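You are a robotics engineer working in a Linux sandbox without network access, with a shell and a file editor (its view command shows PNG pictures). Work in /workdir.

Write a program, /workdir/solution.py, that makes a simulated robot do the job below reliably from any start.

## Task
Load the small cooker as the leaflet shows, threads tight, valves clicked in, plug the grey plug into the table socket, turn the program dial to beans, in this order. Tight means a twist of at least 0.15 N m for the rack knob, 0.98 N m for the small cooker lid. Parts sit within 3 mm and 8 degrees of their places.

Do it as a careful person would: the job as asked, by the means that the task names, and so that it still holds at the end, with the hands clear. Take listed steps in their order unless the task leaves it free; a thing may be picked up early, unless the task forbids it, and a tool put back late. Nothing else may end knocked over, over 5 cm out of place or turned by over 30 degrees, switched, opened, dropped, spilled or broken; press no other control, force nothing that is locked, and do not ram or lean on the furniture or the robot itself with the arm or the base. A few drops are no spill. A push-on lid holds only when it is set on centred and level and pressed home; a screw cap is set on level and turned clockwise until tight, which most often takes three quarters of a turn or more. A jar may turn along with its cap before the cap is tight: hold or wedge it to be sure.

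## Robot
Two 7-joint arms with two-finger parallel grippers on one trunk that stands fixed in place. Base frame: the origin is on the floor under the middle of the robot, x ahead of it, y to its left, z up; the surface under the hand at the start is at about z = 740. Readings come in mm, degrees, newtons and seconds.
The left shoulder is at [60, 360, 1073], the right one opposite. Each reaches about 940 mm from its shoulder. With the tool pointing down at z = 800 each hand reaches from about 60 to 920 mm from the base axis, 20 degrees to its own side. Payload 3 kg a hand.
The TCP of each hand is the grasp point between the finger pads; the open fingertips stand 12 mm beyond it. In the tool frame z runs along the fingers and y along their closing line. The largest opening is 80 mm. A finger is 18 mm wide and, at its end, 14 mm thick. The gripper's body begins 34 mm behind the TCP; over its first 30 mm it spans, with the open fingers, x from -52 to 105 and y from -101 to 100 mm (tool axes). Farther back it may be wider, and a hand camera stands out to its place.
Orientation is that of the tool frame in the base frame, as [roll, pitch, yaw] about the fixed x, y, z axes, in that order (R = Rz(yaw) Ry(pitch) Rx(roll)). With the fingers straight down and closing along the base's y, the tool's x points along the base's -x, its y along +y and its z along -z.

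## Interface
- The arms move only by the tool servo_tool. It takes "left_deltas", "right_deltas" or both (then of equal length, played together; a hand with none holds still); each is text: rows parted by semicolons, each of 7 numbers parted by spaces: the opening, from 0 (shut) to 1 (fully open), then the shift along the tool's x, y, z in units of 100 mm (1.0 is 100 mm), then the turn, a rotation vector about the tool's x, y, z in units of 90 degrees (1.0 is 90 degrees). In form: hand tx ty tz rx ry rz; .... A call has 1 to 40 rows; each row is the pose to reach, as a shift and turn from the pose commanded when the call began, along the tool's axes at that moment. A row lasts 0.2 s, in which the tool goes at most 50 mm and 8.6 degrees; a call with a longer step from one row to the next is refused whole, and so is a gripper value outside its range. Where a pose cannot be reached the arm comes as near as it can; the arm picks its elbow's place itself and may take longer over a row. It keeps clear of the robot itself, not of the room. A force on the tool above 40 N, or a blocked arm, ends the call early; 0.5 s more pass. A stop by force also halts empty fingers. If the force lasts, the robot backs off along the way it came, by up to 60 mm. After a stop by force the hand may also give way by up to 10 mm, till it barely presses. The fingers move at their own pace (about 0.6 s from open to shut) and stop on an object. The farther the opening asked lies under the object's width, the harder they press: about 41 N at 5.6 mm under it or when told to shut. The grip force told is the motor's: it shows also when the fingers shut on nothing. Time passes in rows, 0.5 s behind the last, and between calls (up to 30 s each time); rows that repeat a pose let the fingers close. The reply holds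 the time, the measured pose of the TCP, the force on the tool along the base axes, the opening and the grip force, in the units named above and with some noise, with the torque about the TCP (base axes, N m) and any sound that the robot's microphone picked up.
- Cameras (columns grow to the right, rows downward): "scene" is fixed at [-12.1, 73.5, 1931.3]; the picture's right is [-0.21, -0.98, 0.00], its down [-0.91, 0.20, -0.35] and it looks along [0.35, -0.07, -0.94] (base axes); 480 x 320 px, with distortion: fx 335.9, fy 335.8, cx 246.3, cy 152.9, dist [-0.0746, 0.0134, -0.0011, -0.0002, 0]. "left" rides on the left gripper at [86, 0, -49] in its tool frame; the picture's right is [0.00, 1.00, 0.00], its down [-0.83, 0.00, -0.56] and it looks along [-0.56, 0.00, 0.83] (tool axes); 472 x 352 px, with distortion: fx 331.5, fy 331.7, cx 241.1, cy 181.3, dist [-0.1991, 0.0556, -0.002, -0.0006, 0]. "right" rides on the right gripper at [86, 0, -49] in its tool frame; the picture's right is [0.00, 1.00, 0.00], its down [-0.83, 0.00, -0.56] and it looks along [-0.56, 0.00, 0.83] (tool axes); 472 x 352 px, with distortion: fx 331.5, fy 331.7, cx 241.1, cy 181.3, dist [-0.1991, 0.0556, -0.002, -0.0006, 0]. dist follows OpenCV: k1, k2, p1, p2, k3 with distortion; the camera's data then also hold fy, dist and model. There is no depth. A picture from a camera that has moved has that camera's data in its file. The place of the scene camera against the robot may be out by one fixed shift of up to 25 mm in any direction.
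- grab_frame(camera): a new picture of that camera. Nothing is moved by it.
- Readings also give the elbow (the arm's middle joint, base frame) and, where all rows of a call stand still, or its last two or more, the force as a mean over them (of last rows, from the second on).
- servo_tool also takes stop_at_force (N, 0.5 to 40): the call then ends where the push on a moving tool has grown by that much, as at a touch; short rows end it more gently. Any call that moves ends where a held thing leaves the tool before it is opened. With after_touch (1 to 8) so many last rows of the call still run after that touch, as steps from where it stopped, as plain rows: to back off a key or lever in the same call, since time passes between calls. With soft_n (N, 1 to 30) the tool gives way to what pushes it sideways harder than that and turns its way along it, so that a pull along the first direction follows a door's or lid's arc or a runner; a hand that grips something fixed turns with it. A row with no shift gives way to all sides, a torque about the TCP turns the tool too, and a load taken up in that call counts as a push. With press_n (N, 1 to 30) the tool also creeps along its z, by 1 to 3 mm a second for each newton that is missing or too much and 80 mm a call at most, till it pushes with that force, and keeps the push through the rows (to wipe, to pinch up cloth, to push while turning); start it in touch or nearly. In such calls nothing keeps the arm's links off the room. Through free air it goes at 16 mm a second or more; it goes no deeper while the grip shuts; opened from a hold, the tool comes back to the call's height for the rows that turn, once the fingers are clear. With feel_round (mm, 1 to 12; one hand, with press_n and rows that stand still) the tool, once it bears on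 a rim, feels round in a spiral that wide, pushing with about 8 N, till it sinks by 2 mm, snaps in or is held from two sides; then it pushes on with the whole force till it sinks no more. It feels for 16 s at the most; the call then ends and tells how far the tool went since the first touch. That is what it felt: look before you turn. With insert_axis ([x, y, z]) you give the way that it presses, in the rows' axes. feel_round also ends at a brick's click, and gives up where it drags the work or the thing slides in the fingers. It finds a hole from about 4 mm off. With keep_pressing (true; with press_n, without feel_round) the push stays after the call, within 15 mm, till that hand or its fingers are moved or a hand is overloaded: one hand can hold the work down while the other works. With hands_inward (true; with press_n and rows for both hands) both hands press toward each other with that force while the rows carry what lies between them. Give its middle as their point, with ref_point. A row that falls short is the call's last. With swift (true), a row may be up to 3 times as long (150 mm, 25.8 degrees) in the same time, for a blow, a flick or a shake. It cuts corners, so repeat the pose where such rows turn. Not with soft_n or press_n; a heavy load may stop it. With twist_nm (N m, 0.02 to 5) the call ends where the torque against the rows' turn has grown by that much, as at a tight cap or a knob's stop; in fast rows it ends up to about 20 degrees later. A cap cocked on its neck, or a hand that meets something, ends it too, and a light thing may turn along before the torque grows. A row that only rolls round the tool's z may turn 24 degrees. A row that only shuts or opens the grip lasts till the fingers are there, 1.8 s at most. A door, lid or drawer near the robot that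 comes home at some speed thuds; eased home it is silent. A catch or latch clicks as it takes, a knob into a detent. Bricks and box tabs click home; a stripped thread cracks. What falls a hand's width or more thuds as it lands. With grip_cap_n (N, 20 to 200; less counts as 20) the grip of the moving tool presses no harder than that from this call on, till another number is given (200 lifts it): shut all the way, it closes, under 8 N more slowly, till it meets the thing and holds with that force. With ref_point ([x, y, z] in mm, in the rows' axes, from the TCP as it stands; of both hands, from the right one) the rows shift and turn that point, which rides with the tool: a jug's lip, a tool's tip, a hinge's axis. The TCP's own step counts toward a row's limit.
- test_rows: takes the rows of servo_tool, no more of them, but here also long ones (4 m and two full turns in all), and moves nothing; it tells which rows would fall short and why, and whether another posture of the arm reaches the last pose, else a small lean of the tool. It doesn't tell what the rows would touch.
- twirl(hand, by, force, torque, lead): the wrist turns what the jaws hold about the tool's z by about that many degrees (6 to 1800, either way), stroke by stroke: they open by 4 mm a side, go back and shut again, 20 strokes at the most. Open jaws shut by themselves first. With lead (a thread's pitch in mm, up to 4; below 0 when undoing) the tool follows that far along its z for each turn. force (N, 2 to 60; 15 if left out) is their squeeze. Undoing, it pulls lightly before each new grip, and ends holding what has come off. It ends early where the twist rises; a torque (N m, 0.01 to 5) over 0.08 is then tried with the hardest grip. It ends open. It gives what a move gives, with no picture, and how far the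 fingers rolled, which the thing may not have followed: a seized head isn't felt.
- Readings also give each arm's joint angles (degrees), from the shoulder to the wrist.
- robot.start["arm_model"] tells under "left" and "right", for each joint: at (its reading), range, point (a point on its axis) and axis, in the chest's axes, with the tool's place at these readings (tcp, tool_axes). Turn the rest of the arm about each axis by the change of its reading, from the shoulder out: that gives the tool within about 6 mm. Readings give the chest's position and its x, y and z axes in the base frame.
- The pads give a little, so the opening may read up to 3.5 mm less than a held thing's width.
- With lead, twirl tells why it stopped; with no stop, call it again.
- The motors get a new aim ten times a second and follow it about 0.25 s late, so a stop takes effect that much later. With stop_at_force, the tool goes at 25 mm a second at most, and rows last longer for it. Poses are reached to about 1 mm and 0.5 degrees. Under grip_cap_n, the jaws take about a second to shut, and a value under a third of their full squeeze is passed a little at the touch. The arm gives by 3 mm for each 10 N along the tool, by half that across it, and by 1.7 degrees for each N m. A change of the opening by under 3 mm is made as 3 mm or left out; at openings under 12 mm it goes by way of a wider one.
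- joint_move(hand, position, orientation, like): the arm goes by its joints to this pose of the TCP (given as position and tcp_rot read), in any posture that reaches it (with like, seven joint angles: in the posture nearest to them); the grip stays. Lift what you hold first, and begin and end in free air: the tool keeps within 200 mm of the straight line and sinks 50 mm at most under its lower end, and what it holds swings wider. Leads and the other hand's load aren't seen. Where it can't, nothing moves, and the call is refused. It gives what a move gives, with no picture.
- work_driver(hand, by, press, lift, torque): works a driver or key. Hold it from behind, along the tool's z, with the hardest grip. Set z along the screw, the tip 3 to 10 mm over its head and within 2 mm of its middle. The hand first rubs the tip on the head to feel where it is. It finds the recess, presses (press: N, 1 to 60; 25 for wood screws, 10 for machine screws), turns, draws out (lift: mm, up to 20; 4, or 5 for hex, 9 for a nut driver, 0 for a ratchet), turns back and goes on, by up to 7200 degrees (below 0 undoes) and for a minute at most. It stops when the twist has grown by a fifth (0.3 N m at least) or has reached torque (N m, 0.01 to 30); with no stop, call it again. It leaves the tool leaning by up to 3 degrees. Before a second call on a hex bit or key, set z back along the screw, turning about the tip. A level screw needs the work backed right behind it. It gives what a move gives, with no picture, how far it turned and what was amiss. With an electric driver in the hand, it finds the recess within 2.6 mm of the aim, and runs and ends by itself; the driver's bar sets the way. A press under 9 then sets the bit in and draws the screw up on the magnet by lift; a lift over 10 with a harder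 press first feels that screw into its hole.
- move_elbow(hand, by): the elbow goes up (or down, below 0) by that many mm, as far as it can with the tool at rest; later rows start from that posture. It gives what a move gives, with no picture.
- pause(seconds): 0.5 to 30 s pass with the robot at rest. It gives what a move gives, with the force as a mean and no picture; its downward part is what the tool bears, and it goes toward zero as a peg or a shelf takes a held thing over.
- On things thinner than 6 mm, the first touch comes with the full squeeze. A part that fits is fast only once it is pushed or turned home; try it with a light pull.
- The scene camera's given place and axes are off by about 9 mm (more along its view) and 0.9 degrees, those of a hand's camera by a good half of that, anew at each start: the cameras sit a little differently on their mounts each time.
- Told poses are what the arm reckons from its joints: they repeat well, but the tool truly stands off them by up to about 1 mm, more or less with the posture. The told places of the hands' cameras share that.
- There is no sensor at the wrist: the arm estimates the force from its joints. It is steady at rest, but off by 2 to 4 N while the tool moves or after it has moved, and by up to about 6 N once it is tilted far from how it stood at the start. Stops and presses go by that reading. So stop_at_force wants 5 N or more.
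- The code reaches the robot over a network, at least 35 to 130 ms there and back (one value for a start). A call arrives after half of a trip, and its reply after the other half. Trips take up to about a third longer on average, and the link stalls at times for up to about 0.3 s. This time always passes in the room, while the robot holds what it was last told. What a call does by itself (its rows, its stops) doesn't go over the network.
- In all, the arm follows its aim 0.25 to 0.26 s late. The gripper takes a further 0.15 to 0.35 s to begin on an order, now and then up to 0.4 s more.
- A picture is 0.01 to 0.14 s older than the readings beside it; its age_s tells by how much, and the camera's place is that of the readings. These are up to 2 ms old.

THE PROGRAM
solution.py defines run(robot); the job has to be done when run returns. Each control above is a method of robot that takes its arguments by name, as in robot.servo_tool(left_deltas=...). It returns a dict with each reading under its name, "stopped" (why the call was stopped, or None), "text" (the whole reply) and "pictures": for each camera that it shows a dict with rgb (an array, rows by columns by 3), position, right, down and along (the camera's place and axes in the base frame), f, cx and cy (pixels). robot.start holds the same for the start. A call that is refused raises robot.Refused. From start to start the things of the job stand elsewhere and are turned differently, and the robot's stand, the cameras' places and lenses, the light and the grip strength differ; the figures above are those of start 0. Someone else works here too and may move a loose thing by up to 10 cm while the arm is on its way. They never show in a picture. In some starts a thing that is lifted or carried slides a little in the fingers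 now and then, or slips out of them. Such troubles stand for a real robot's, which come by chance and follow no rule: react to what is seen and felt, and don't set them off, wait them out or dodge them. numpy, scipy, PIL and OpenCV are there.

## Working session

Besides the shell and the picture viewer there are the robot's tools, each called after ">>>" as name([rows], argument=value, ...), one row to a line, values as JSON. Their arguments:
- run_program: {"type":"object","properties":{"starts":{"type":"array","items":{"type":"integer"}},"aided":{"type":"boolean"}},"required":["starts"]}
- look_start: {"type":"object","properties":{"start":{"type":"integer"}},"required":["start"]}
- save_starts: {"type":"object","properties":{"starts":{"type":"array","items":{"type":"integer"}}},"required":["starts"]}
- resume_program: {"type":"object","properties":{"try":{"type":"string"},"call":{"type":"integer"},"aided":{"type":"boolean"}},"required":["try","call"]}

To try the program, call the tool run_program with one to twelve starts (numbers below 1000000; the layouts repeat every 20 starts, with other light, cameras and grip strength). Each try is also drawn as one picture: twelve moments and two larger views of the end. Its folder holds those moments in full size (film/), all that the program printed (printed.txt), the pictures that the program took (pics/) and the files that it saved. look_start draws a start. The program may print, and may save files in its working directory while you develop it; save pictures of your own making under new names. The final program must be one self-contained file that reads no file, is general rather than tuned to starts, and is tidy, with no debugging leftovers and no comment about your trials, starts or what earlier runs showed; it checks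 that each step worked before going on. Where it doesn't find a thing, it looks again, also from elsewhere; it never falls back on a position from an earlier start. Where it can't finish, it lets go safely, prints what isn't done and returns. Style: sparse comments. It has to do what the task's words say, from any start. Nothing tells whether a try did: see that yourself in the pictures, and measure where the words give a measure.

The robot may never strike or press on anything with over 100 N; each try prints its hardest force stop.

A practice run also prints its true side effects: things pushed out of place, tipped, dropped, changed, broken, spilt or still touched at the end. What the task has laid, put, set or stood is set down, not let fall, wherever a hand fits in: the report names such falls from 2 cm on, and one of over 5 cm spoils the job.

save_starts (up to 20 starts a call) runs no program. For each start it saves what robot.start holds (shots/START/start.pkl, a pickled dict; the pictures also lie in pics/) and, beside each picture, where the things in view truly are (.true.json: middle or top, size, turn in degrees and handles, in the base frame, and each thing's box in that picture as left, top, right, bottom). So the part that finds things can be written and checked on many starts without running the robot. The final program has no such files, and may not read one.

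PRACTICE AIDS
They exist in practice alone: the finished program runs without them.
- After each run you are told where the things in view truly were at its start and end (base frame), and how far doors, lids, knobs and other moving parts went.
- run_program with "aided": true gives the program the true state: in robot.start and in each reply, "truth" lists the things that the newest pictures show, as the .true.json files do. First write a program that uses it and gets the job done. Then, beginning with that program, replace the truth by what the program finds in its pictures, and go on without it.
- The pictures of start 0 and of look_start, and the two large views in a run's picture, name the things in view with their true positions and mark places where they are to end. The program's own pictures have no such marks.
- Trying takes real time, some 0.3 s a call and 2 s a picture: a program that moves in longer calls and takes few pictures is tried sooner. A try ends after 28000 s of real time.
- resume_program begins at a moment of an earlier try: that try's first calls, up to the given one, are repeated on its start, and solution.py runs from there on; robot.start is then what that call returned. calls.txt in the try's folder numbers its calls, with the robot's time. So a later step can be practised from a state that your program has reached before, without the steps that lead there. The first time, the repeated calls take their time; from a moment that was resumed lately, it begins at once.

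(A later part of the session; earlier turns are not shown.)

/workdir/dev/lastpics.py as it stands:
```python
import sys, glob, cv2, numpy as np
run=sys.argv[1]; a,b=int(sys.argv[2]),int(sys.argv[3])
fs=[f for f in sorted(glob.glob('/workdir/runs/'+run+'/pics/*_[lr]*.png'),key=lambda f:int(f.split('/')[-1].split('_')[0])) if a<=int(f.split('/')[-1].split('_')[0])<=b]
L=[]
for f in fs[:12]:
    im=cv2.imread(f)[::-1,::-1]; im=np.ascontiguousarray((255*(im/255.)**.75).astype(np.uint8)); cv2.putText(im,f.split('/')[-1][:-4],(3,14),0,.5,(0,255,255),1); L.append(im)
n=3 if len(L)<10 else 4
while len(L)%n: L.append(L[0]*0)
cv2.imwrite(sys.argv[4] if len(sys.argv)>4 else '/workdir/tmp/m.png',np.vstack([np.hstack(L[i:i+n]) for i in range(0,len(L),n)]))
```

```bash
cd /workdir; export OMP_NUM_THREADS=1; ls runs/047_start1252/pics/*.png | xargs -n1 basename | sort -n | head -32 | tr '\n' ' '; echo; ls runs/047_start1253/pics/*.png | xargs -n1 basename | sort -n | tail -16 | tr '\n' ' '; python dev/lastpics.py 047_start1252 58 120 tmp/m_a.png; python dev/lastpics.py 047_start1253 355 440 tmp/m_b.png; sed -n 1,420p src/e_job.py
```

```text
000_left.png 000_right.png 000_scene.png 006_left.png 009_left.png 013_left.png 016_left.png 022_right.png 026_right.png 030_right.png 034_right.png 038_right.png 041_right.png 045_right.png 051_left.png 055_left.png 058_left.png 063_left.png 080_right.png 088_left.png 092_left.png 095_left.png 100_left.png 104_left.png 107_left.png 111_left.png 118_right.png 121_right.png 124_right.png 127_right.png 134_left.png 138_left.png 
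334_left.png 346_right.png 360_right.png 363_right.png 375_right.png 381_left.png 387_right.png 390_right.png 393_right.png 396_right.png 399_right.png 407_left.png 412_right.png 419_left.png 427_right.png 432_left.png 

# Where the parts belong on the cooker or, for the valves, on the lid.
SEATS = {'pot': shift(z=60), 'rack': shift(z=63) @ turn(z=34), 'bean pan': shift(z=79), 'rice pan': shift(z=121),
         'knob': shift(z=163), 'lid': shift(z=186) @ turn(z=-90),
         'steam valve': STEAM_PIN @ shift(z=-11.8), 'float valve': FLOAT_SEAT @ shift(z=-10.5),
         'drip cup': CUP_HOLDER @ shift(z=-20), 'spoon': SPOON_HOLDER @ shift(z=-45)}
STACK = ('pot', 'rack', 'bean pan', 'rice pan', 'knob')
BEANS = 90


class Handler:
    """Picks parts up, carries them and sets them down."""

    def __init__(self, robot):
        self.link, self.world = Link(robot), World(robot=np.eye(4))
        self.arms = [Arm(self.link, side, self.world) for side in ('left', 'right')]
        self.arms[0].partner, self.arms[1].partner = self.arms[::-1]
        self.sight = Sight(self.link, self.arms, self.world)
        self.done, self.shunned, self.last_seen = [], [], {}

    def loose(self):
        return [name for name in GRIPS if name not in self.done]

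    def easiest(self, arm, name, poses, gap):
        costs = tool_costs(self.world, arm, name, poses, gap, raised) + [arm.off(T) / 100 for T in poses]
        return poses[np.argmin(costs)]

    def fetch(self, errand):
        """Picks the part up with a grip that serves for the errand; returns the plan."""
        name = errand.name
        for _ in range(12):
            if name not in self.world:
                self.sight.search(name, self.last_seen.get(name))
            task = self.righting(name) if self.toppled(name) else errand
            plan = make_plan(self.world, self.arms, task, self.shunned)
            if (plan is None or plan.cost > 32) and self.make_room(task, plan):
                continue
            if plan is None or task is not errand:
                self.move_aside(name, plan or self.plucking(name))
                self.world.pop(name, None)
            elif self.take(name, plan):
                return plan
        raise Failed('the %s could not be picked up' % name)

    def toppled(self, name):
        return name in SIDES and lean_of(self.world[name]) > (135 if name == 'float valve' else 45)

    def rest(self, name):
        """The pose in which the part rests, brought to the origin."""
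        return shift(*-foot_of(name, self.world[name])) @ self.world[name]

    def righting(self, name):
        """The errand that tips a toppled part a quarter turn nearer to standing."""
        rest = np.eye(4) if lies(self.world[name]) else SIDES[name][0]
        return Errand(name, free_spots(self.world, self.sight.outline, name, rest), TOPPLED_GRIPS[name])

    def plucking(self, name):
        """The plan that takes a part in whatever way it can be had and puts it on an open spot as it is."""
        plan = None
        if name in LOOSE_GRIPS:
            spots = free_spots(self.world, self.sight.outline, name, self.rest(name))
            grips = LOOSE_GRIPS[name] + makeshift_grips(self.world, self.arms, name)
            plan = make_plan(self.world, self.arms, Errand(name, spots, grips), self.shunned)
        if plan is None:
            raise Failed('there is no way to take the %s' % name)
        return plan

    def approach(self, plan):
        plan.arm.partner.park()
        plan.arm.opening = plan.grip.opening
        if plan.arm.travel(plan.path[0], plan.path[1:]):
            return True
        self.shunned.append((plan.arm, plan.take))
        return False

    def take(self, name, plan):
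        """Grips and lifts the part; tells whether that worked."""
        arm, grip = plan.arm, plan.grip
        expected = plan.take @ inverse(grip.tool)
        self.last_seen[name] = place = middle_of(name, expected)
        if not self.approach(plan):
            return False
        if on_table(name, expected) and not self.sight.follow_up([self.sight.look(arm)], name):
            self.sight.search(name, place)
            if apart(aligned(name, self.world[name], expected), expected) > 12 or not self.approach(plan):
                return False
        take = aligned(name, self.world[name], expected) @ grip.tool
        room = self.world.room_at([take], hand_points(grip.opening), [name], floor=15)[0]
        if apart(take, plan.take) > 30 or room < 0:
            return False
        arm.line(backed(take, 32))
        near = backed(take, 5)
        arm.play(between(arm.pose, near, 5, 7) + between(near, take, 1, 7) + [take], stop_at_force=9)
        if arm.off(take) < 5:
            arm.jaws(0, grip_cap_n=25 if name == 'drip cup' else 200)
        if abs(arm.gap - grip.width) > grip.play:
            arm.jaws(grip.opening)
            arm.line(backed(take, 70), 20)
            self.shunned.append((arm, plan.take))
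            self.sight.review(place, self.loose())
            return False
        missed = inverse(arm.pose) @ take
        arm.in_hand = shift(missed[0, 3], 0, missed[2, 3]) @ turn(y=rotvec_of(missed)[1]) @ inverse(grip.tool)
        arm.load, arm.width = name, arm.gap
        del self.world[name]
        arm.trail = [arm.pose] + way_out(self.world, arm)
        if arm.play(arm.trail[1:])['stopped']:
            raise Failed('the %s could not be lifted' % name)
        return True

    def let_go(self, arm, wider=14, upward=False):
        name, resting = arm.load, arm.load_pose
        arm.jaws(arm.gap + wider)
        arm.load, self.world[name] = None, resting
        self.last_seen[name] = middle_of(name, resting)
        ends = [way(arm.pose, hover_of(name)) for way in (backed, raised)]
        arm.line(ends[1 if upward else np.argmin(arm.strains(ends) + (0, 2))], 25)

    def set_down(self, arm, trail):
        """Follows the trail down till the load rests, and lets go of it."""
        name, rows = arm.load, stations(trail + [raised(trail[-1], -2)], 4, 4)
        aloft = sum(T[2, 3] > trail[-1][2, 3] + 12 for T in rows)
        arm.bring(trail[0], trail[-1:])
        if not aloft or not arm.play(rows[:aloft], stop_at_force=20)['stopped']:
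            arm.play(rows[aloft:], stop_at_force=7)
        arm.line(raised(arm.pose, 1.5))
        self.let_go(arm)
        self.world[name] = trail[-1] @ arm.in_hand
        self.sight.follow_up([self.sight.look(arm)], name)

    def move_aside(self, name, plan):
        if self.take(name, plan):
            self.set_down(plan.arm, [raised(plan.leave, 35), plan.leave])

    def make_room(self, errand, direct):
        """Moves the part to a spot from which it is easier to take; tells whether there was a way."""
        name, world = errand.name, self.world
        if name not in LOOSE_GRIPS:
            return False
        tries, rest, grips = 0, None, LOOSE_GRIPS[name]
        if self.toppled(name):
            rest, grips = self.rest(name), TOPPLED_GRIPS[name]
        for spot in free_spots(world, self.sight.outline, name, rest):
            later = make_plan(World(world, **{name: spot}), self.arms, errand, self.shunned)
            if later and later.cost < 28:
                plan = make_plan(world, self.arms, Errand(name, spins(name, spot), grips), self.shunned)
                if plan and plan.cost < (direct.cost - 10 if direct else 60):
                    self.move_aside(name, plan)
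                    return True
                tries += 1
                if tries == 3:
                    break
        return False

    def recover(self):
        """Empties the hands after a failure, putting a load back where it was taken from."""
        for arm in self.arms:
            if arm.load and arm.opening == 0:
                arm.width = 0
                arm.jaws(0)
            if arm.holding:
                name = arm.load
                self.set_down(arm, arm.trail[::-1])
                if name in SIDES:
                    self.world.pop(name, None)
            elif arm.load:
                self.last_seen[arm.load], arm.load = middle_of(arm.load, arm.load_pose), None
                arm.jaws(60)
                arm.line(raised(arm.pose, 60))


class Job(Handler):
    def seat(self, name):
        return self.world['lid' if 'valve' in name else 'cooker'] @ SEATS[name]

    def over(self, name, below):
        return put_at(self.seat(name), vec(*self.world[below][:2, 3], self.seat(name)[2, 3]))

    def bring(self, name, goal, entry, way=DOWN, twist=0):
        """Fetches the part and holds it entry mm short of goal; returns the arm and the tool's pose at the goal."""
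        plan = self.fetch(Errand(name, spins(name, goal), GRIPS[name], entry + 25, twist))
        arm = plan.arm
        home = plan.leave @ inverse(arm.in_hand @ plan.grip.tool)
        if not arm.travel(shift(*-way * (entry + 25)) @ home, [home, home @ turn(z=twist)]):
            self.shunned += [(arm, plan.take), (arm, plan.leave)]
            raise Failed('there is no way to carry the %s' % name)
        arm.go(shift(*-way * entry) @ home)
        return arm, home

    def settle(self, arm, home, slack, width, force, way=DOWN):
        """Moves the load in, feeling round where it lands on an edge; tells whether it got within slack of home."""
        entry, clicks = arm.pose, self.link.clicks
        for _ in range(3):
            arm.touch(way * (arm.short_of(home, way) + 8), force)
            if arm.short_of(home, way) >= slack:
                arm.feel(way, 10, width)
            if -5.5 < arm.short_of(home, way) < slack or self.link.clicks > clicks:
                return True
            if norm(rotvec_of(inverse(entry) @ arm.pose)) > 6:
                break
        return False

    def insert(self, arm, home, slack, width, force=8, way=DOWN):
        entry = arm.pose
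        if not self.settle(arm, home, slack, width, force, way):
            arm.line(shift(*way * arm.short_of(entry, way)) @ arm.pose, 10)
            raise Failed('the %s does not go in' % arm.load)

    def confirm(self, arm, name, goal, tolerance=7):
        """Checks by eye that the part is at goal. One that cannot be made out counts as there if it is nowhere else."""
        self.world[name], target = goal, middle_of(name, goal)

        def there():
            return norm(middle_of(name, self.world[name]) - target) < tolerance

        pictures = []
        if name in STACK:
            seen = self.sight.gauge(arm, name)
        else:
            pictures.append(self.sight.look(arm))
            seen = self.sight.refit(pictures, name, goal, AFLOAT)
        if seen and there():
            return
        pictures += self.sight.inspect(target, 200 + MODELS[name].size, slants=(5, 25), arm=arm)
        if not self.sight.refit(pictures, name, goal, AFLOAT):
            try:
                self.sight.search(name, target)
            except Failed:
                self.world[name] = goal
        if not there():
            raise Failed('the %s is not in its place' % name)

    def check_cooker(self):
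        """Looks at the cooker from both sides and follows it, with what is in it, if it has moved."""
        before, pictures = self.world['cooker'], []
        for holder in (CUP_HOLDER, SPOON_HOLDER):
            target = place_of(before @ holder)
            outward = bearing(target - place_of(before))
            pictures += self.sight.inspect(target * .5 + place_of(before @ shift(z=240)) * .5, 300, 1,
                                           outward + 180 + vec(-25, 0, 25), (20, 30))
        riders = {name: inverse(before) @ self.world[name] for name in ['cooker', 'dial', *self.done]
                  if name in self.world and name != 'plug'}
        if not self.sight.refit(pictures, 'cooker', before):
            top = 'lid' if 'lid' in riders else 'cooker'
            rate, found = locate(pictures, top, self.world.without(*riders), self.sight.outline,
                                 place_of(before), SEATS['lid'][2, 3] * (top == 'lid'))
            if rate > .3:
                self.world.update({name: found @ inverse(riders[top]) @ T for name, T in riders.items()})
                self.sight.refit(pictures, 'cooker', self.world['cooker'])
        self.world.update({name: self.world['cooker'] @ T for name, T in riders.items()})
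        return pictures

    def landed(self, name):
        """Finds a lost part on the table or on the cooker; tells whether it is in its place, where no hand fits."""
        seat = self.seat(name)
        try:
            self.sight.search(name, self.last_seen.get(name))
        except Failed:
            if not self.sight.search_cooker(name, seat, (234,) if 'lid' in self.done else (147, 175, 200)):
                raise
        if name not in ('pot', 'bean pan', 'rice pan') or apart(aligned(name, self.world[name], seat), seat) > 16:
            return False
        self.confirm(self.nearest_arm(), name, put_at(seat, vec(*self.world[name][:2, 3], seat[2, 3])))
        return True

    def nearest_arm(self):
        return min(self.arms, key=lambda arm: norm(place_of(arm.pose) - place_of(self.seat('knob'))))

    def load_pot(self):
        """The fingers do not fit between pot and cooker, so it sinks the last bit alone."""
        arm, home = self.bring('pot', raised(self.seat('pot'), 17), 121)
        self.insert(arm, home, 8, 6, 10)
        arm.line(raised(arm.pose, 1.5))
        self.let_go(arm, 30)
        self.confirm(arm, 'pot', self.seat('pot'))
        self.centre_pot(arm)

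    def centre_pot(self, arm):
        """Pushes the pot to the middle of the cooker by its rim, if it stands aside."""
        middle = aim = place_of(self.seat('pot'))
        for pushes in range(4):
            off = (place_of(self.world['pot']) - middle) * vec(1, 1, 0)
            if norm(off) < 1.4:
                return
            aim = aim - off * .5 * (pushes > 0)
            arm.opening = 30
            ends = [shift(*(aim + unit(off) * 85 + UP * 146)) @ pointing(bearing(off) + side) for side in both(90)]
            end = self.easiest(arm, 'pot', ends, 30)
            start = shift(*unit(off) * 11) @ end
            if not arm.travel(raised(start, 35), [start]):
                return
            arm.play(stations([arm.pose, start], 10) + between(start, end, 2, 5) + [end] * 2)
            arm.line(end)
            arm.play([start, raised(start, 20), raised(start, 45)])
            self.move_stack(-off, ('pot',))
            if not self.sight.gauge(arm, 'pot'):
                return

    def move_stack(self, way, more=()):
        for name in STACK[1:] + more:
            if name in self.world and norm(place_of(self.world[name])[:2] - place_of(self.world['cooker'])[:2]) < 20:
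                self.world[name] = shift(*way) @ self.world[name]

    def middle(self):
        return (place_of(self.world['pot']) + place_of(self.world['cooker'])) / 2 * vec(1, 1, 0)

    def load_rack(self):
        goal = put_at(self.seat('rack'), self.middle() + UP * self.seat('rack')[2, 3])
        arm, home = self.bring('rack', goal, 150)
        self.insert(arm, home, 6, 3)
        self.let_go(arm, 30)
        self.confirm(arm, 'rack', goal, 6)

    def load_pan(self, name, below):
        """The hand reaches no deeper than the upper pan's place; the lower pan slides down the post from there."""
        arm, home = self.bring(name, raised(self.over('rice pan', below), 2), 84)
        self.insert(arm, home, 6, 5)
        self.let_go(arm, 25)
        self.confirm(arm, name, self.over(name, below))

    def screw_knob(self):
        goal = self.over('knob', 'rice pan')
        arm, home = self.bring('knob', goal, 24)
        home = self.sound_post(arm, home)
        if not (self.settle(arm, home, 8.3, 3, 6) and self.tighten_knob(arm, home)):
            self.unscrew_knob(arm)
            raise Failed('the knob does not screw down')
        self.let_go(arm)
        self.confirm(arm, 'knob', goal)

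    def sound_post(self, arm, home):
        """The knob may have slid in the fingers, so home is corrected by a touch on the post, beside the bore."""
        arm.line(arm.pose @ shift(y=8))
        if arm.touch(DOWN * 20, 6):
            home = raised(home, arm.short_of(home, DOWN) - 11)
        arm.line(raised(arm.pose, 6))
        arm.line(raised(home, 17))
        return home

    def tighten_knob(self, arm, home):
        """Tells whether the knob came tight, and only after the whole length of the thread."""
        start = arm.pose[2, 3]
        for turns in range(1, 12):
            reply = self.link.call('twirl', hand=arm.side, by=360, force=20, torque=.25, lead=1)
            arm.opening = arm.gap
            if 'twist' in (reply['stopped'] or ''):
                return turns >= 5
            arm.line(upright_at(self.middle() + UP * max(start - turns, home[2, 3]), arm.pose), 2)
        return False

    def unscrew_knob(self, arm):
        """Even a knob that was only set on may have caught the thread, and would take the rack along."""
        for _ in range(4):
            self.link.call('twirl', hand=arm.side, by=-1800, force=20, lead=-1)
            if arm.gap < arm.width + 4:
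                arm.opening = 0
                return
        self.let_go(arm)

    def centre_stack(self):
        """Loading may have shifted the pot in the cooker and the rack in the pot."""
        arm = self.nearest_arm()
        if not self.sight.gauge(arm, 'knob'):
            return
        self.centre_pot(arm)
        self.centre_rack(arm)
        pot, knob, cooker = (self.world[name][:2, 3] for name in ('pot', 'knob', 'cooker'))
        if max(norm(pot - cooker), norm(knob - cooker), norm(knob - pot)) > 2.8:
            raise Failed('the pot and the rack are not in the middle')

    def centre_rack(self, arm):
        """Lifts the rack a little by its knob and sets it in the middle, if it stands aside."""
        tools = [S @ GRIPS['knob'][0].tool for S in ROUND]
        grip = self.easiest(arm, 'knob', [self.seat('knob') @ tool for tool in tools], 45)
        aim = self.middle()
        for moves in range(4):
            knob = place_of(self.world['knob']) * vec(1, 1, 0)
            off = knob - self.middle()
            grip, arm.opening = put_at(grip, knob + UP * grip[2, 3]), 45
            if norm(off) < 1.5 or not arm.travel(raised(grip, 40), [grip]):
                return
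            aim = aim - off * .5 * (moves > 0)
            arm.go(raised(grip, 15))
            arm.line(grip, 4, stop_at_force=9)
            arm.jaws(0, grip_cap_n=30)
            moved = shift(*(aim - knob)) @ grip
            arm.play(stations([grip, *[raised(grip, 11)] * 2, *[raised(moved, 11)] * 2, moved], 2) + [moved] * 2)
            arm.jaws(45, grip_cap_n=200)
            arm.line(raised(moved, 50), 15)
            self.move_stack(-off)
            if not self.sight.gauge(arm, 'knob'):
                return

    def lock_lid(self):
        arm, home = self.bring('lid', self.seat('lid') @ turn(z=36), 22, twist=66)
        arm.touch(DOWN * 30, 14)
        if not -5.5 < arm.short_of(home, DOWN) < 11:
            arm.touch(UP * 25, 17)
            raise Failed('the lid does not go on')
        axis, begun, twists = shift(*place_of(self.world['cooker'])), arm.pose, []

        def swivel(angle, **options):
            """Turns the lid clockwise and yields to the side, so that the cooker is not dragged along."""
            relief, start = arm.reading('contact_force') * vec(.11, .11, 0), arm.pose
            rows = [shift(*relief * f) @ about(axis, turn(z=-angle * f), start)
                    for f in np.linspace(0, 1, int(abs(angle)) // 3 + 2)[1:]]
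            arm.play(rows + rows[-1:] * 3, **options)
            return -heading_change(begun, arm.pose)

        for stroke in (9, 12, 12, 7, 5, 5, 4, 3, 3, 3, 3):
            turned = swivel(stroke, press_n=26)
            twists.append(arm.reading('moment')[2])
            if np.mean(twists[-2:]) > 1.33:
                break
        if turned < 38 or np.mean(sorted(twists)[-2:]) < 1.15:
            for _ in range(4):
                swivel(-turned / 4)
            for _ in range(6):
                swivel(-4)
```

View /workdir/tmp/m_a.png

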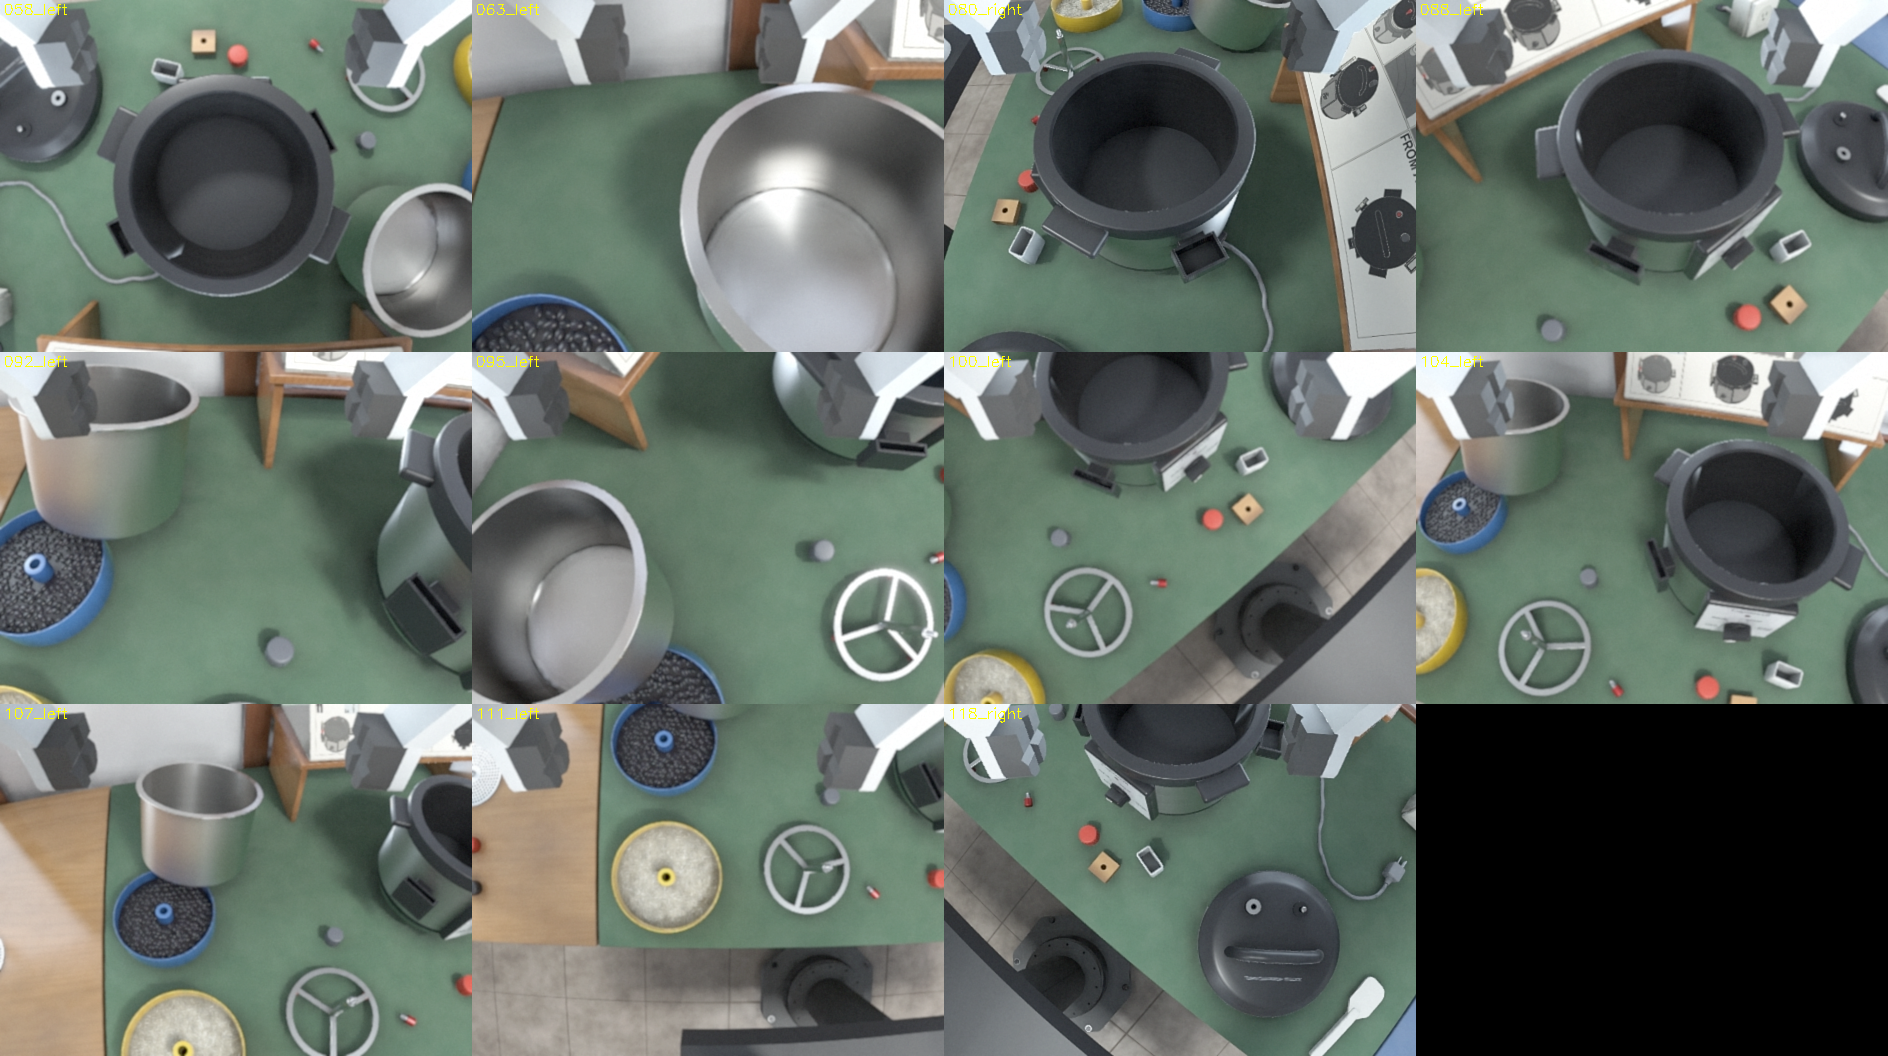

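View /workdir/tmp/m_b.png

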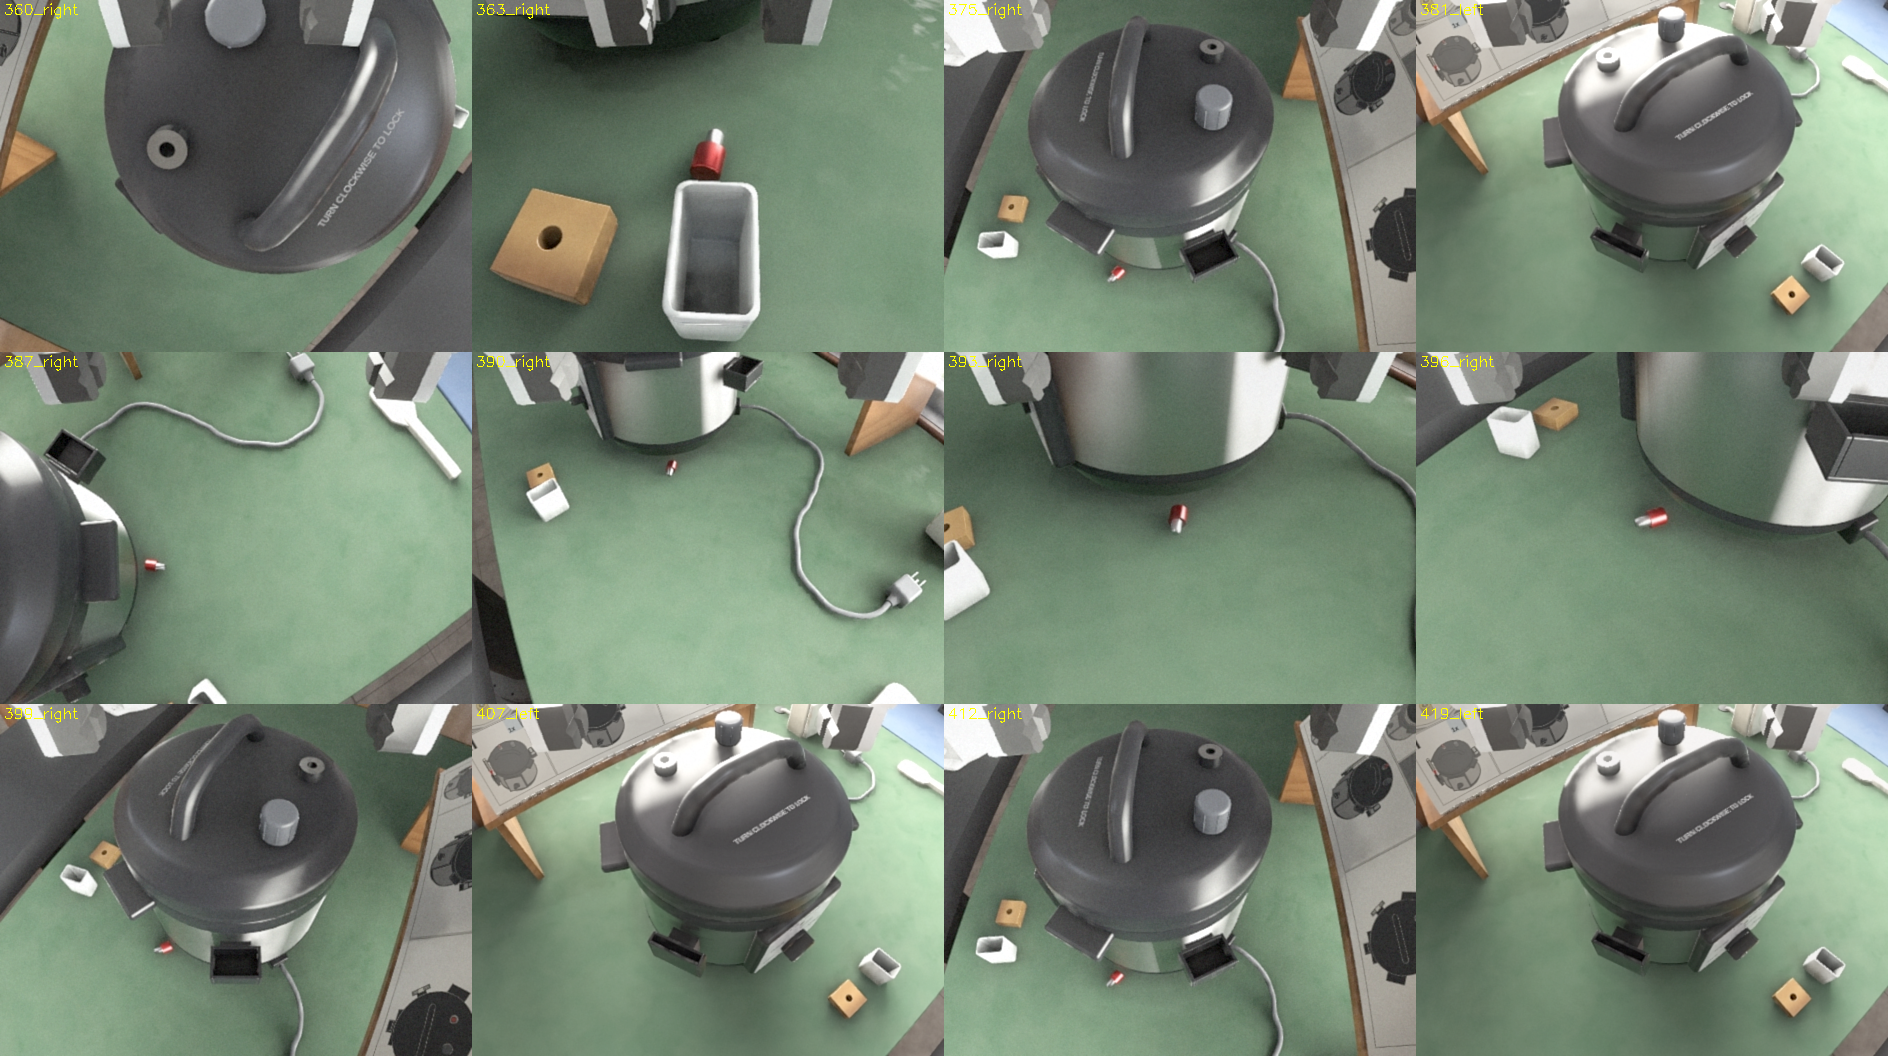

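```bash
cd /workdir; cat src/c_watch.py
```

```text
MOUNT = shift(86, 0, -49) @ turn(y=-34) @ turn(z=90)


def viewing(eye, yaw, slant):
    """The tool's pose that has the camera at eye, looking slant degrees ahead of straight down."""
    T = pointing(yaw, slant - 34)
    return shift(*(eye - place_of(T @ MOUNT))) @ T


def watching(target, distance, yaw, slant):
    return viewing(target - distance * pointing(yaw, slant)[:3, 2], yaw, slant)


def wide_views(s):
    return [viewing(vec(440, 130 * s, 1270), -40 * s, 5), viewing(vec(400, 130 * s, 1250), 10 * s, 30),
            viewing(vec(400, 460 * s, 1250), -10 * s, 33), viewing(vec(440, 460 * s, 1270), 0, 0)]


def middle_of(name, T):
    return carry(T, MODELS[name].middle)


def foot_of(name, T):
    """The place under the part's middle, as high as its lowest point."""
    return vec(*middle_of(name, T)[:2], carry(T, part_points(name))[:, 2].min())


def on_table(name, T):
    return foot_of(name, T)[2] < TABLE + 30


def tipped(name, T, rotvec):
    """T turned about the part's middle and set back on what it rested on."""
    other = turn(*rotvec) @ T
    return shift(*foot_of(name, T) - foot_of(name, other)) @ other


def look_alikes(name, T):
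    """The poses in which the part has the same outline as in T."""
    if name == 'drip cup':
        poses = [tipped(name, T, a * T[:3, 1]) for a in (0, 90, 180, 270)]
        return [T @ turn(z=180 * (T[2, 0] < -.7)) for T in poses]
    return [T, tipped(name, T, 180 * T[:3, int(abs(T[2, 1]) > .7)])]


def propped(pictures, name, T, world):
    """The best rate and pose for a part near T that may lean on something."""
    tilts = [vec(x, y, 0) for x, y in itertools.product((0, -20, 20), repeat=2)]
    if name in SIDES:
        poses = [tipped(name, other, tilt) for other in look_alikes(name, T) for tilt in tilts]
    else:
        poses = [about(shift(*middle_of(name, T)), turn(*tilt * k), T) for tilt in tilts for k in (1, 2)]
    poses = [fitted(pictures, name, T, world, (14, 10, 7, 4, 2), TUMBLED, shift(*middle_of(name, T))) for T in poses]
    return max(((agreement(pictures, name, T, world), T) for T in poses), key=lambda pair: pair[0])


def mouth_of(name, T):
    """The frame on the part's open end, with z pointing out of it."""
    return T @ (shift(z=43) if name == 'drip cup' else turn(x=180))


def unevenness(picture, name, mouth):
    """How far the light over that end departs from an even slope, as it does in an opening."""
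    grid = np.vstack([ring(radius, 1, 16) for radius in np.linspace(0, 1, 9)])
    points = carry(mouth, grid * vec(*MODELS[name].points[:, :2].max(0) - 4, 0))
    light = np.log(picture.read(picture.image, picture.project(points)[0]).sum(1) + 1)
    return np.ptp(np.percentile(light - grid @ np.linalg.lstsq(grid, light, rcond=None)[0], (2, 98)))


class Sight:
    """Finds the things with the hands' cameras and keeps the world up to date."""

    def __init__(self, link, arms, world):
        self.link, self.arms, self.world = link, arms, world
        self.cameras = {arm: Camera() for arm in arms}
        self.outline = None

    def look(self, arm):
        shot = self.link.call('grab_frame', camera=arm.side)['pictures'][arm.side]
        return Picture(shot, self.cameras[arm], arm.pose, arm.gap)

    def tour(self, arm, poses):
        """Pictures from those of the poses that the hand gets to."""
        arm.partner.park()
        arm.opening = 80
        return [self.look(arm) for T in poses if arm.travel(T)]

    def arm_for(self, place):
        return self.arms[int(place[1] < 0)]

    def inspect(self, target, distance, count=2, yaws=range(0, 360, 30), slants=(10, 35), arm=None):
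        """Pictures of a place from different sides."""
        arm = arm or self.arm_for(target)
        poses = np.array([watching(target, distance, yaw, slant) for yaw in yaws for slant in slants])
        eyes = (poses @ MOUNT)[:, :3, 3]
        costs = arm.chain.best_postures(poses[:, None], self.world)[1] + [arm.off(T) / 60 for T in poses]
        costs += 1000 * (self.world.room_at(poses, hand_points(80)) < 20)
        costs += [40 * self.world.hides((target + unit(eye - target) * 40)[None], eye)[0] for eye in eyes]
        chosen = distinct([(-cost, T @ MOUNT) for cost, T in zip(costs, poses) if cost < 1000], count, distance / 2)
        return self.tour(arm, [T @ inverse(MOUNT) for _, T in chosen])

    def survey(self):
        """Looks over the table with both hands, works out the cameras' errors on the cooker and finds the things."""
        left, right = self.arms
        pictures = self.tour(left, wide_views(1)) + self.tour(right, wide_views(-1)[::-1])
        cooker = locate(pictures, 'cooker', self.world, table_outline(pictures))[1]
        if cooker is None:
            raise Failed('the cooker was not found')
        self.world['cooker'], place = cooker, place_of(cooker)
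        for arm in (right, left):
            pictures += self.tour(arm, [watching(place + vec(-90, 0, 100), 390, 25 * arm.sign, 33),
                                        watching(place + vec(-40, 0, 130), 380, -75 * arm.sign, 30),
                                        watching(place + vec(0, 0, 150), 370, 180, 0)])
        self.place_cooker(calibrate(pictures, self.world.pop('cooker')))
        if agreement(pictures, 'cooker', self.world['cooker'], self.world) < HABITS['cooker'].sure:
            del self.world['cooker'], self.world['dial']
            raise Failed('the cooker was not found')
        self.outline = table_outline(pictures)
        if not self.find(pictures, 'leaflet', place_of(self.world['cooker'] @ shift(220))):
            raise Failed('the stand behind the cooker was not found')
        self.world['wall'] = self.world['leaflet']
        found = ['cooker'] + [name for name in list(HABITS)[2:] if self.find(pictures, name)]
        unknowns = [Unknown(name, self.world[name], SETTLED) for name in found]
        adjust(list(itertools.product(pictures, unknowns)), self.world, (3, 2), list(self.cameras.values()))
        self.world.update({u.name: u.pose for u in unknowns})
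        self.place_cooker(self.world['cooker'])

    def place_cooker(self, T):
        self.world.update(cooker=T, dial=T @ DIAL)

    def find(self, pictures, name, near=None):
        rate, T = locate(pictures, name, self.world, self.outline, near)
        if rate > HABITS[name].sure:
            self.world[name] = T
        return rate > HABITS[name].sure

    def refit(self, pictures, name, T, freedom=FLAT):
        """Corrects the pose of a thing that should be at T or close by; tells whether it is there."""
        sure = HABITS[name].sure
        settled = fitted(pictures, name, T, self.world, (5, 3, 2), np.minimum(freedom, (1.5, 1.5, 1.5, 0, 0, 3)))
        rated = [(agreement(pictures, name, settled, self.world) + .08, settled)]
        for picture in pictures:
            if picture.features(name, T, self.world)[2] > GLIMPSE:
                other = snapped(picture, name, T, self.world, 10, freedom)
                other = fitted(pictures, name, other, self.world, (3, 2), freedom)
                rated.append((agreement(pictures, name, other, self.world), other))
        rate, T = max(rated, key=lambda pair: pair[0])
        if rate > sure:
            self.world[name] = T
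        return rate > sure

    def follow_up(self, pictures, name):
        """Finds a thing where it was last seen or, if it has been moved, nearby; forgets it otherwise."""
        T = self.world[name]
        if not self.refit(pictures, name, T) and not self.find(pictures, name, middle_of(name, T)):
            del self.world[name]
        return name in self.world

    def review(self, place, names):
        """Looks at a place anew and follows up those of the things that should be near it."""
        pictures = self.inspect(vec(*place[:2], TABLE + 20), 400)
        for name in names:
            if name in self.world and norm(place_of(self.world[name]) - place) < 200:
                self.follow_up(pictures, name)
        for name in names:
            if name not in self.world:
                self.find(pictures, name, place)

    def search(self, name, near=None):
        """Looks for a thing round the place near, then all over the table and last behind the cooker."""
        cooker = place_of(self.world['cooker'])
        rounds = [lambda: self.inspect(vec(*near[:2], TABLE + 20), 400)] if near is not None else []
        for arm in sorted(self.arms, key=lambda arm: near is not None and arm is not self.arm_for(near)):
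            rounds.append(lambda arm=arm: self.tour(arm, wide_views(arm.sign)))
        for x, y in [(-160, 0), (-150, 250), (-150, -250), (110, 150), (110, -150)]:
            rounds.append(lambda x=x, y=y: self.inspect(cooker + vec(x, y, 20), 380))
        for take_pictures in rounds:
            rate, guess = locate(take_pictures(), name, self.world, self.outline, None, 0, FALLEN.get(name, ()))
            if rate > .7 * HABITS[name].sure and self.study(name, guess):
                return
        raise Failed('the %s was not found' % name)

    def search_cooker(self, name, seat, heights):
        """Looks for a part on the cooker, in its seat or at one of the heights; tells whether it is there."""
        top, world = place_of(self.world['cooker'] @ shift(z=RIM)), self.world
        pictures = self.inspect((top + middle_of(name, seat)) / 2, 330, 3, slants=(5, 25))
        guesses = [locate(pictures, name, world, self.outline, top, height, FALLEN.get(name, ()))[1]
                   for height in heights]
        guesses += [raised(seat, 20), raised(seat, 45)]
        rate, T = max((propped(pictures, name, T, world) for T in guesses if T is not None), key=lambda pair: pair[0])
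        seated = self.refit(pictures, name, respun(pictures, name, seat, world), AFLOAT)
        if rate > (agreement(pictures, name, world[name], world) if seated else HABITS[name].sure) + .1:
            world[name] = T
            self.find_mouth(name)
        return name in world

    def study(self, name, guess):
        """Makes out from close by whether the thing is where it seems to be, and how it rests."""
        self.world[name], place = guess, middle_of(name, guess)
        for distance in (190, 250, 330):
            pictures = self.inspect(place, distance + MODELS[name].size, 2 + (name in SIDES), slants=(20, 40))
            if pictures:
                break
        del self.world[name]
        rate, T = locate(pictures, name, self.world, self.outline, place, 0, FALLEN.get(name, ()))
        if name in SIDES and rate < .75:
            leaning = propped(pictures, name, guess if T is None else T, self.world)
            if leaning[0] > max(rate, HABITS[name].sure) + .15:
                rate, T = leaning
        if rate > HABITS[name].sure:
            self.world[name] = T
            self.find_mouth(name)
        return name in self.world

    def find_mouth(self, name):
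        """Tells the poses with the same outline apart by looking for the part's open end."""
        if name not in ('knob', 'steam valve', 'drip cup'):
            return
        place, unseen, closed = middle_of(name, self.world[name]), [], []
        for T in sorted(look_alikes(name, self.world[name]), key=lambda T: mouth_of(name, T)[:3, 2] @ vec(1, 0, -2)):
            outward = mouth_of(name, T)[:3, 2]
            views = (bearing(-outward) + vec(0, 30, -30), (42, 52)) if lies(T) else (range(0, 360, 30), (15, 25))
            pictures = self.inspect(place, 180, 1, *views) if outward[2] > -.5 else []
            if not pictures:
                unseen.append(T)
            elif unevenness(pictures[0], name, mouth_of(name, fitted(pictures, name, T, self.world, (3, 2)))) > .15:
                self.world[name] = T
                return
            else:
                closed.append(T)
        self.world[name] = (unseen + closed)[0]

    def sight_spoon(self, arm, goal):
        """Makes out from the side how the spoon leans in its slot; tells whether it is there."""
        yaws, slot = bearing(goal[:3, 0]) + vec(-105, -90, -75, 75, 90, 105), goal @ shift(z=22)
        pictures = self.inspect(middle_of('spoon', goal), 280, 1, yaws, (25, 35), arm)
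        poses = [fitted(pictures, 'spoon', about(slot, turn(y=a), goal), self.world, (6, 3, 2),
                        (1.5, 1.5, 1.5, 2, 2, 2), slot) for a in (0, -4, 4)]
        rates = [agreement(pictures, 'spoon', T, self.world) for T in poses]
        self.world['spoon'] = poses[np.argmax(rates)]
        return max(rates) > .4

    def gauge(self, arm, name):
        """Measures from straight above how the part and the pot stand in the cooker; tells whether it was seen."""
        cooker = self.world['cooker']
        pictures = self.inspect(place_of(cooker) + UP * RIM, 290, 1, slants=(0,), arm=arm)
        bias = place_of(fitted(pictures, 'cooker', cooker, self.world, (4, 2), SETTLED)) - place_of(cooker)
        seen = [part for part in {'pot', name} if self.refit(pictures, part, self.world[part])]
        self.world.update({part: shift(*-bias) @ self.world[part] for part in seen})
        return name in seen

    def dial_angle(self, picture):
        """The dial's angle from the upright, clockwise as one faces it."""
        pivot, world = self.world['cooker'] @ DIAL, self.world.without('dial')
        poses = [snapped(picture, 'dial', pivot @ turn(x=a), world, 4, (2, 2, 2, 0, 0, 0)) for a in range(-126, 100, 9)]
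        poses = [fitted([picture], 'dial', T, world, (5, 3, 2), (2, 2, 2, 6, 0, 0), put_at(pivot, place_of(T)))
                 for T in sorted(poses, key=lambda T: -agreement([picture], 'dial', T, world, .7))[:4]]
        rates = np.array([agreement([picture], 'dial', T, world) for T in poses])
        if rates.max() < .4:
            raise Failed('the dial could not be read')
        self.world['dial'] = poses[np.argmax(rates >= .85 * rates.max())]
        return rotvec_of(inverse(pivot) @ self.world['dial'])[0]
```

```bash
cd /workdir; cat src/c_models.py
```

```text
CLOSE, FAR = 1, -1
COLOURS = ('any', 'red', 'blue', 'yellow', 'wood', 'white', 'grey', 'dark', 'plain')


class Model:
    """What a thing looks like: points on its edges, each between two faces, and points on its coloured faces."""

    def __init__(self, *pieces):
        (self.points, self.tangents, self.left, self.right, self.sharp, self.sight,
         self.spots, self.normals, self.colours) = (np.concatenate(column) for column in zip(*pieces))
        self.middle = (self.points.min(0) + self.points.max(0)) / 2
        self.size = norm(self.points - self.middle).max()

    def seen_from(self, eye):
        """Which edge points lie on the outline or on a plain crease, and which spots face the eye."""
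        view = unit(eye - self.points)
        a, b = (view * self.left).sum(1), (view * self.right).sum(1)
        edges = ((a * b < 0) | self.sharp & (np.minimum(a, b) > .15)) & (np.abs((view * self.tangents).sum(1)) < .88)
        edges &= self.sight * (300 - norm(eye - self.middle)) >= 0
        return edges, (unit(eye - self.spots) * self.normals).sum(1) > .3


def loft(loops, colour='any', pitch=3.0, frame=np.eye(4), sharp=55, caps=(0, 1), sight=0):
    """The skin over closed loops that run anticlockwise, from the bottom up. An end without a cap has no edge;
    sight is CLOSE or FAR for a piece that looks so from there alone."""
    loops = list(carry(frame, np.array(loops, float)))
    middles = [np.tile(loop.mean(0), (len(loop), 1)) for loop in (loops[0], loops[-1])]
    a = np.array(middles[:1] * caps[0] + loops + middles[1:] * caps[1])
    b = np.roll(a, -1, 1)
    normals = unit(np.cross(b[1:] - a[:-1], a[1:] - b[:-1]))
    start, end, left, right = (np.vstack([p.reshape(-1, 3), q.reshape(-1, 3)]) for p, q in [
        (a[1:-1], a[:-1]), (b[1:-1], a[1:]), (normals[:-1], np.roll(normals, 1, 1)), (normals[1:], normals)])
    bend = (left * right).sum(1)
    counts = np.floor(norm(end - start) / pitch + np.arange(len(start)) * .618 % 1).astype(int) * (bend < .9999)
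    i = np.repeat(np.arange(len(start)), counts)
    along = (np.concatenate([np.arange(n) for n in counts]) + .5) / counts[i]
    points = start[i] + (end - start)[i] * along[:, None]

    area = np.cumsum(norm(np.cross(b[1:] - a[:-1], a[1:] - b[:-1])).ravel() / 2)
    k = np.arange(.5, area[-1] / (2.5 * pitch) ** 2 * (colour != 'any'))
    j = np.searchsorted(area, k * (2.5 * pitch) ** 2)
    u, v = (.15 + .7 * (k * f % 1)[:, None] for f in (.755, .57))
    low, high = (p.reshape(-1, 3)[j] * (1 - u) + q.reshape(-1, 3)[j] * u for p, q in [(a[:-1], b[:-1]), (a[1:], b[1:])])
    return (points, unit(end - start)[i], left[i], right[i], bend[i] < np.cos(np.radians(sharp)),
            np.full(len(i), sight),
            low * (1 - v) + high * v, normals.reshape(-1, 3)[j], np.full(len(j), COLOURS.index(colour)))


def lathe(profile, *style, **options):
    a = np.linspace(0, 2 * np.pi, int(24 + max(r for r, _ in profile) / 2), endpoint=False)
    return loft([np.c_[r * np.cos(a), r * np.sin(a), z + 0 * a] for r, z in profile], *style, **options)


def oblong(x, y, z, radius=0.0):
    """A level loop round a rectangle, with its corners rounded."""
    corners = [(x[1] - radius, y[1] - radius), (x[0] + radius, y[1] - radius),
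               (x[0] + radius, y[0] + radius), (x[1] - radius, y[0] + radius)]
    return [(cx + radius * np.cos(a), cy + radius * np.sin(a), z) for i, (cx, cy) in enumerate(corners)
            for a in np.radians(90 * i + np.linspace(0, 90, 4 if radius else 1))]


def brick(x, y, z, *style, radius=0.0, **options):
    """A box with all its edges rounded."""
    steps = [(1 - np.sin(a), 1 - np.cos(a)) for a in np.radians([0, 45, 90])] if radius else [(0, 0)]
    levels = [(radius * d, z[0] + radius * h) for d, h in steps]
    levels += [(radius * d, z[1] - radius * h) for d, h in steps[::-1]]
    return loft([oblong((x[0] + d, x[1] - d), (y[0] + d, y[1] - d), h, radius and radius - d + .01) for d, h in levels],
                *style, **options)


def patch(x, y, *style, **options):
    return loft([oblong(x, y, -.1), oblong(x, y, 0)], *style, **options)


def disc(radius, *style, **options):
    return lathe([(radius, -.1), (radius, 0)], *style, **options)


def holder(frame, x, y, depth):
    inner = both(x - 2), both(y - 2)
    return loft([oblong(both(x), both(y), -depth), oblong(both(x), both(y), 0), oblong(*inner, 0), oblong(*inner, -1)],
                'dark', 3, frame, caps=(1, 0))


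def pan(colour, filling):
    return Model(lathe([(79.4, 5), (81.9, 42), (80.1, 42), (79.1, 30)], colour, 5, caps=OPEN),
                 lathe([(13.6, 28), (13.6, 41), (12.6, 42), (6.4, 42), (6.4, 41)], colour, 2.5, caps=OPEN, sharp=40),
                 lathe([(70, 26), (25, 26)], filling, 8, caps=OPEN))


def cap(colour, radius, height):
    return Model(lathe([(radius - .5, 0), (radius, .5), (radius, height - 2.6), (radius - .8, height - .8),
                        (radius - 2.6, height)], colour, 2))


OPEN = (0, 0)
FACING = turn(y=-90) @ turn(z=-90)
MODELS = {
    'cooker': Model(
        lathe([(114.4, 160), (114.4, 184.8), (97.1, 184.8), (94, 177)], 'dark', 6, caps=OPEN),
        *[brick((116, 138.4), both(26.2), (167.2, 177.3), 'dark', 4, frame=turn(z=a), radius=2) for a in (65, -115)],
        patch(both(50.4), (43, 156), 'plain', 5, shift(-119.2) @ FACING),
        holder(SPOON_HOLDER, 4.8, 29, 47.4), holder(CUP_HOLDER, 23.2, 13.8, 22.7)),
    'dial': Model(brick(both(4.7), both(17.5), (8, 22), 'dark', 2, frame=FACING, radius=1.5),
                  patch(both(1.8), (1.9, 16.1), 'white', .8, FACING @ shift(z=22.2))),
    'leaflet': Model(patch(both(213), (0, 332), 'plain', 10, LEAFLET @ FACING),
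                     patch(both(229), (143, 157), 'any', 10, shift(-96) @ FACING),
                     *[patch((y - 7, y + 7), (0, 143), 'wood', 3, shift(-88) @ FACING) for y in both(215)]),
    'socket': Model(
        patch(both(42), (5.8, 88), 'white', 4, FACING), disc(25.6, 'any', 4, FACING @ shift(0, 46.4)),
        brick((10.7, 53.3), both(45.5), (3, 93), 'white', 5, radius=2),
        *[patch((x - 1.4, x + 1.4), (46.7, 54.1), 'any', 1, FACING, sight=CLOSE) for x in both(6.2)],
        disc(2.4, 'any', 1, FACING @ shift(0, 38.4), sight=CLOSE)),
    'block': Model(brick(both(18), both(18), (0, 15.5), 'wood', 2.5), disc(3.9, 'any', 2, shift(z=15.5))),
    'pot': Model(lathe([(99, 138.4), (100.1, 138.9), (100.1, 139.6), (91, 139.6), (91, 134)], 'plain', 6, caps=OPEN),
                 lathe([(93.4, 15), (93.4, 125)], 'any', 8, caps=OPEN)),
    'rack': Model(
        lathe([(69.4, 15.2), (70.4, 15.2), (70.4, 15.5), (61.6, 15.5), (61.6, 15.2), (62.6, 15.2)],
              'plain', 5, caps=OPEN),
        *[brick((14, 58), both(4.2), (15.2, 15.5), 'plain', 4, frame=turn(z=a)) for a in (0, 120, 240)],
        lathe([(5.8, 25), (5.8, 96.8), (3.1, 96.8)], 'any', 3, caps=OPEN), lathe([(3.1, 99), (3.1, 110)], 'any', 1.5)),
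    'bean pan': pan('blue', 'dark'),
    'rice pan': pan('yellow', 'any'),
    'knob': cap('red', 15.3, 22),
    'lid': Model(
        lathe([(111.4, 0), (114.4, 0), (114.8, 24), (110.8, 31), (100, 40), (60, 46)], 'dark', 6),
        lathe([(11.3, -10), (11.3, 0), (3.5, 0), (3.5, -1)], 'plain', 1.2, FLOAT_SEAT, caps=OPEN),
        lathe([(4, -11), (4, 0)], 'any', 1.2, STEAM_PIN),
        lathe([(9.2, -38), (9.2, 38)], 'any', 5, LID_HANDLE @ turn(y=90), caps=OPEN)),
    'steam valve': cap('grey', 13.5, 24),
    'float valve': Model(lathe([(2.2, 0), (2.9, .7), (2.9, 9.9)], 'plain', 1.2, caps=(1, 0)),
                         lathe([(6.5, 10.9), (6.5, 22.9), (5.8, 23.6)], 'red', 1.5)),
    'drip cup': Model(loft([oblong(both(x), both(y), z, radius) for x, y, z, radius in [
        (19.8, 11.8, 0, 1.8), (19.8, 11.3, 42.9, 1.8), (19.3, 10.9, 42.9, 1), (19.3, 10.9, 41, 1)]],
        'plain', 2.5, caps=(1, 0))),
    'spoon': Model(loft([oblong(both(x), both(y), z, 1.5) for x, y, z in [
        (2, 13.2, 0), (2, 19.8, 3.5), (2, 25.4, 11), (2, 25.4, 54), (6.7, 8.8, 73.5), (6.7, 8.8, 168.6)]], 'white', 3)),
    'plug': Model(
        brick((-27.4, 0), both(13.4), (0, 24.2), 'plain', 2, radius=3.4, sight=CLOSE),
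        patch((-26.8, -.6), both(13), 'any', 2, shift(z=23), sight=FAR),
        *[brick((2, 15.9), (y - .75, y + .75), (12.4, 21.2), 'any', 2.5) for y in both(6.4)],
        lathe([(2.3, 2), (2.3, 19.8)], 'any', 2, shift(z=4.1) @ turn(y=90), sight=CLOSE),
        lathe([(6, 28), (4.5, 39)], 'plain', 2, shift(z=12) @ turn(y=-90), caps=OPEN)),
}
```

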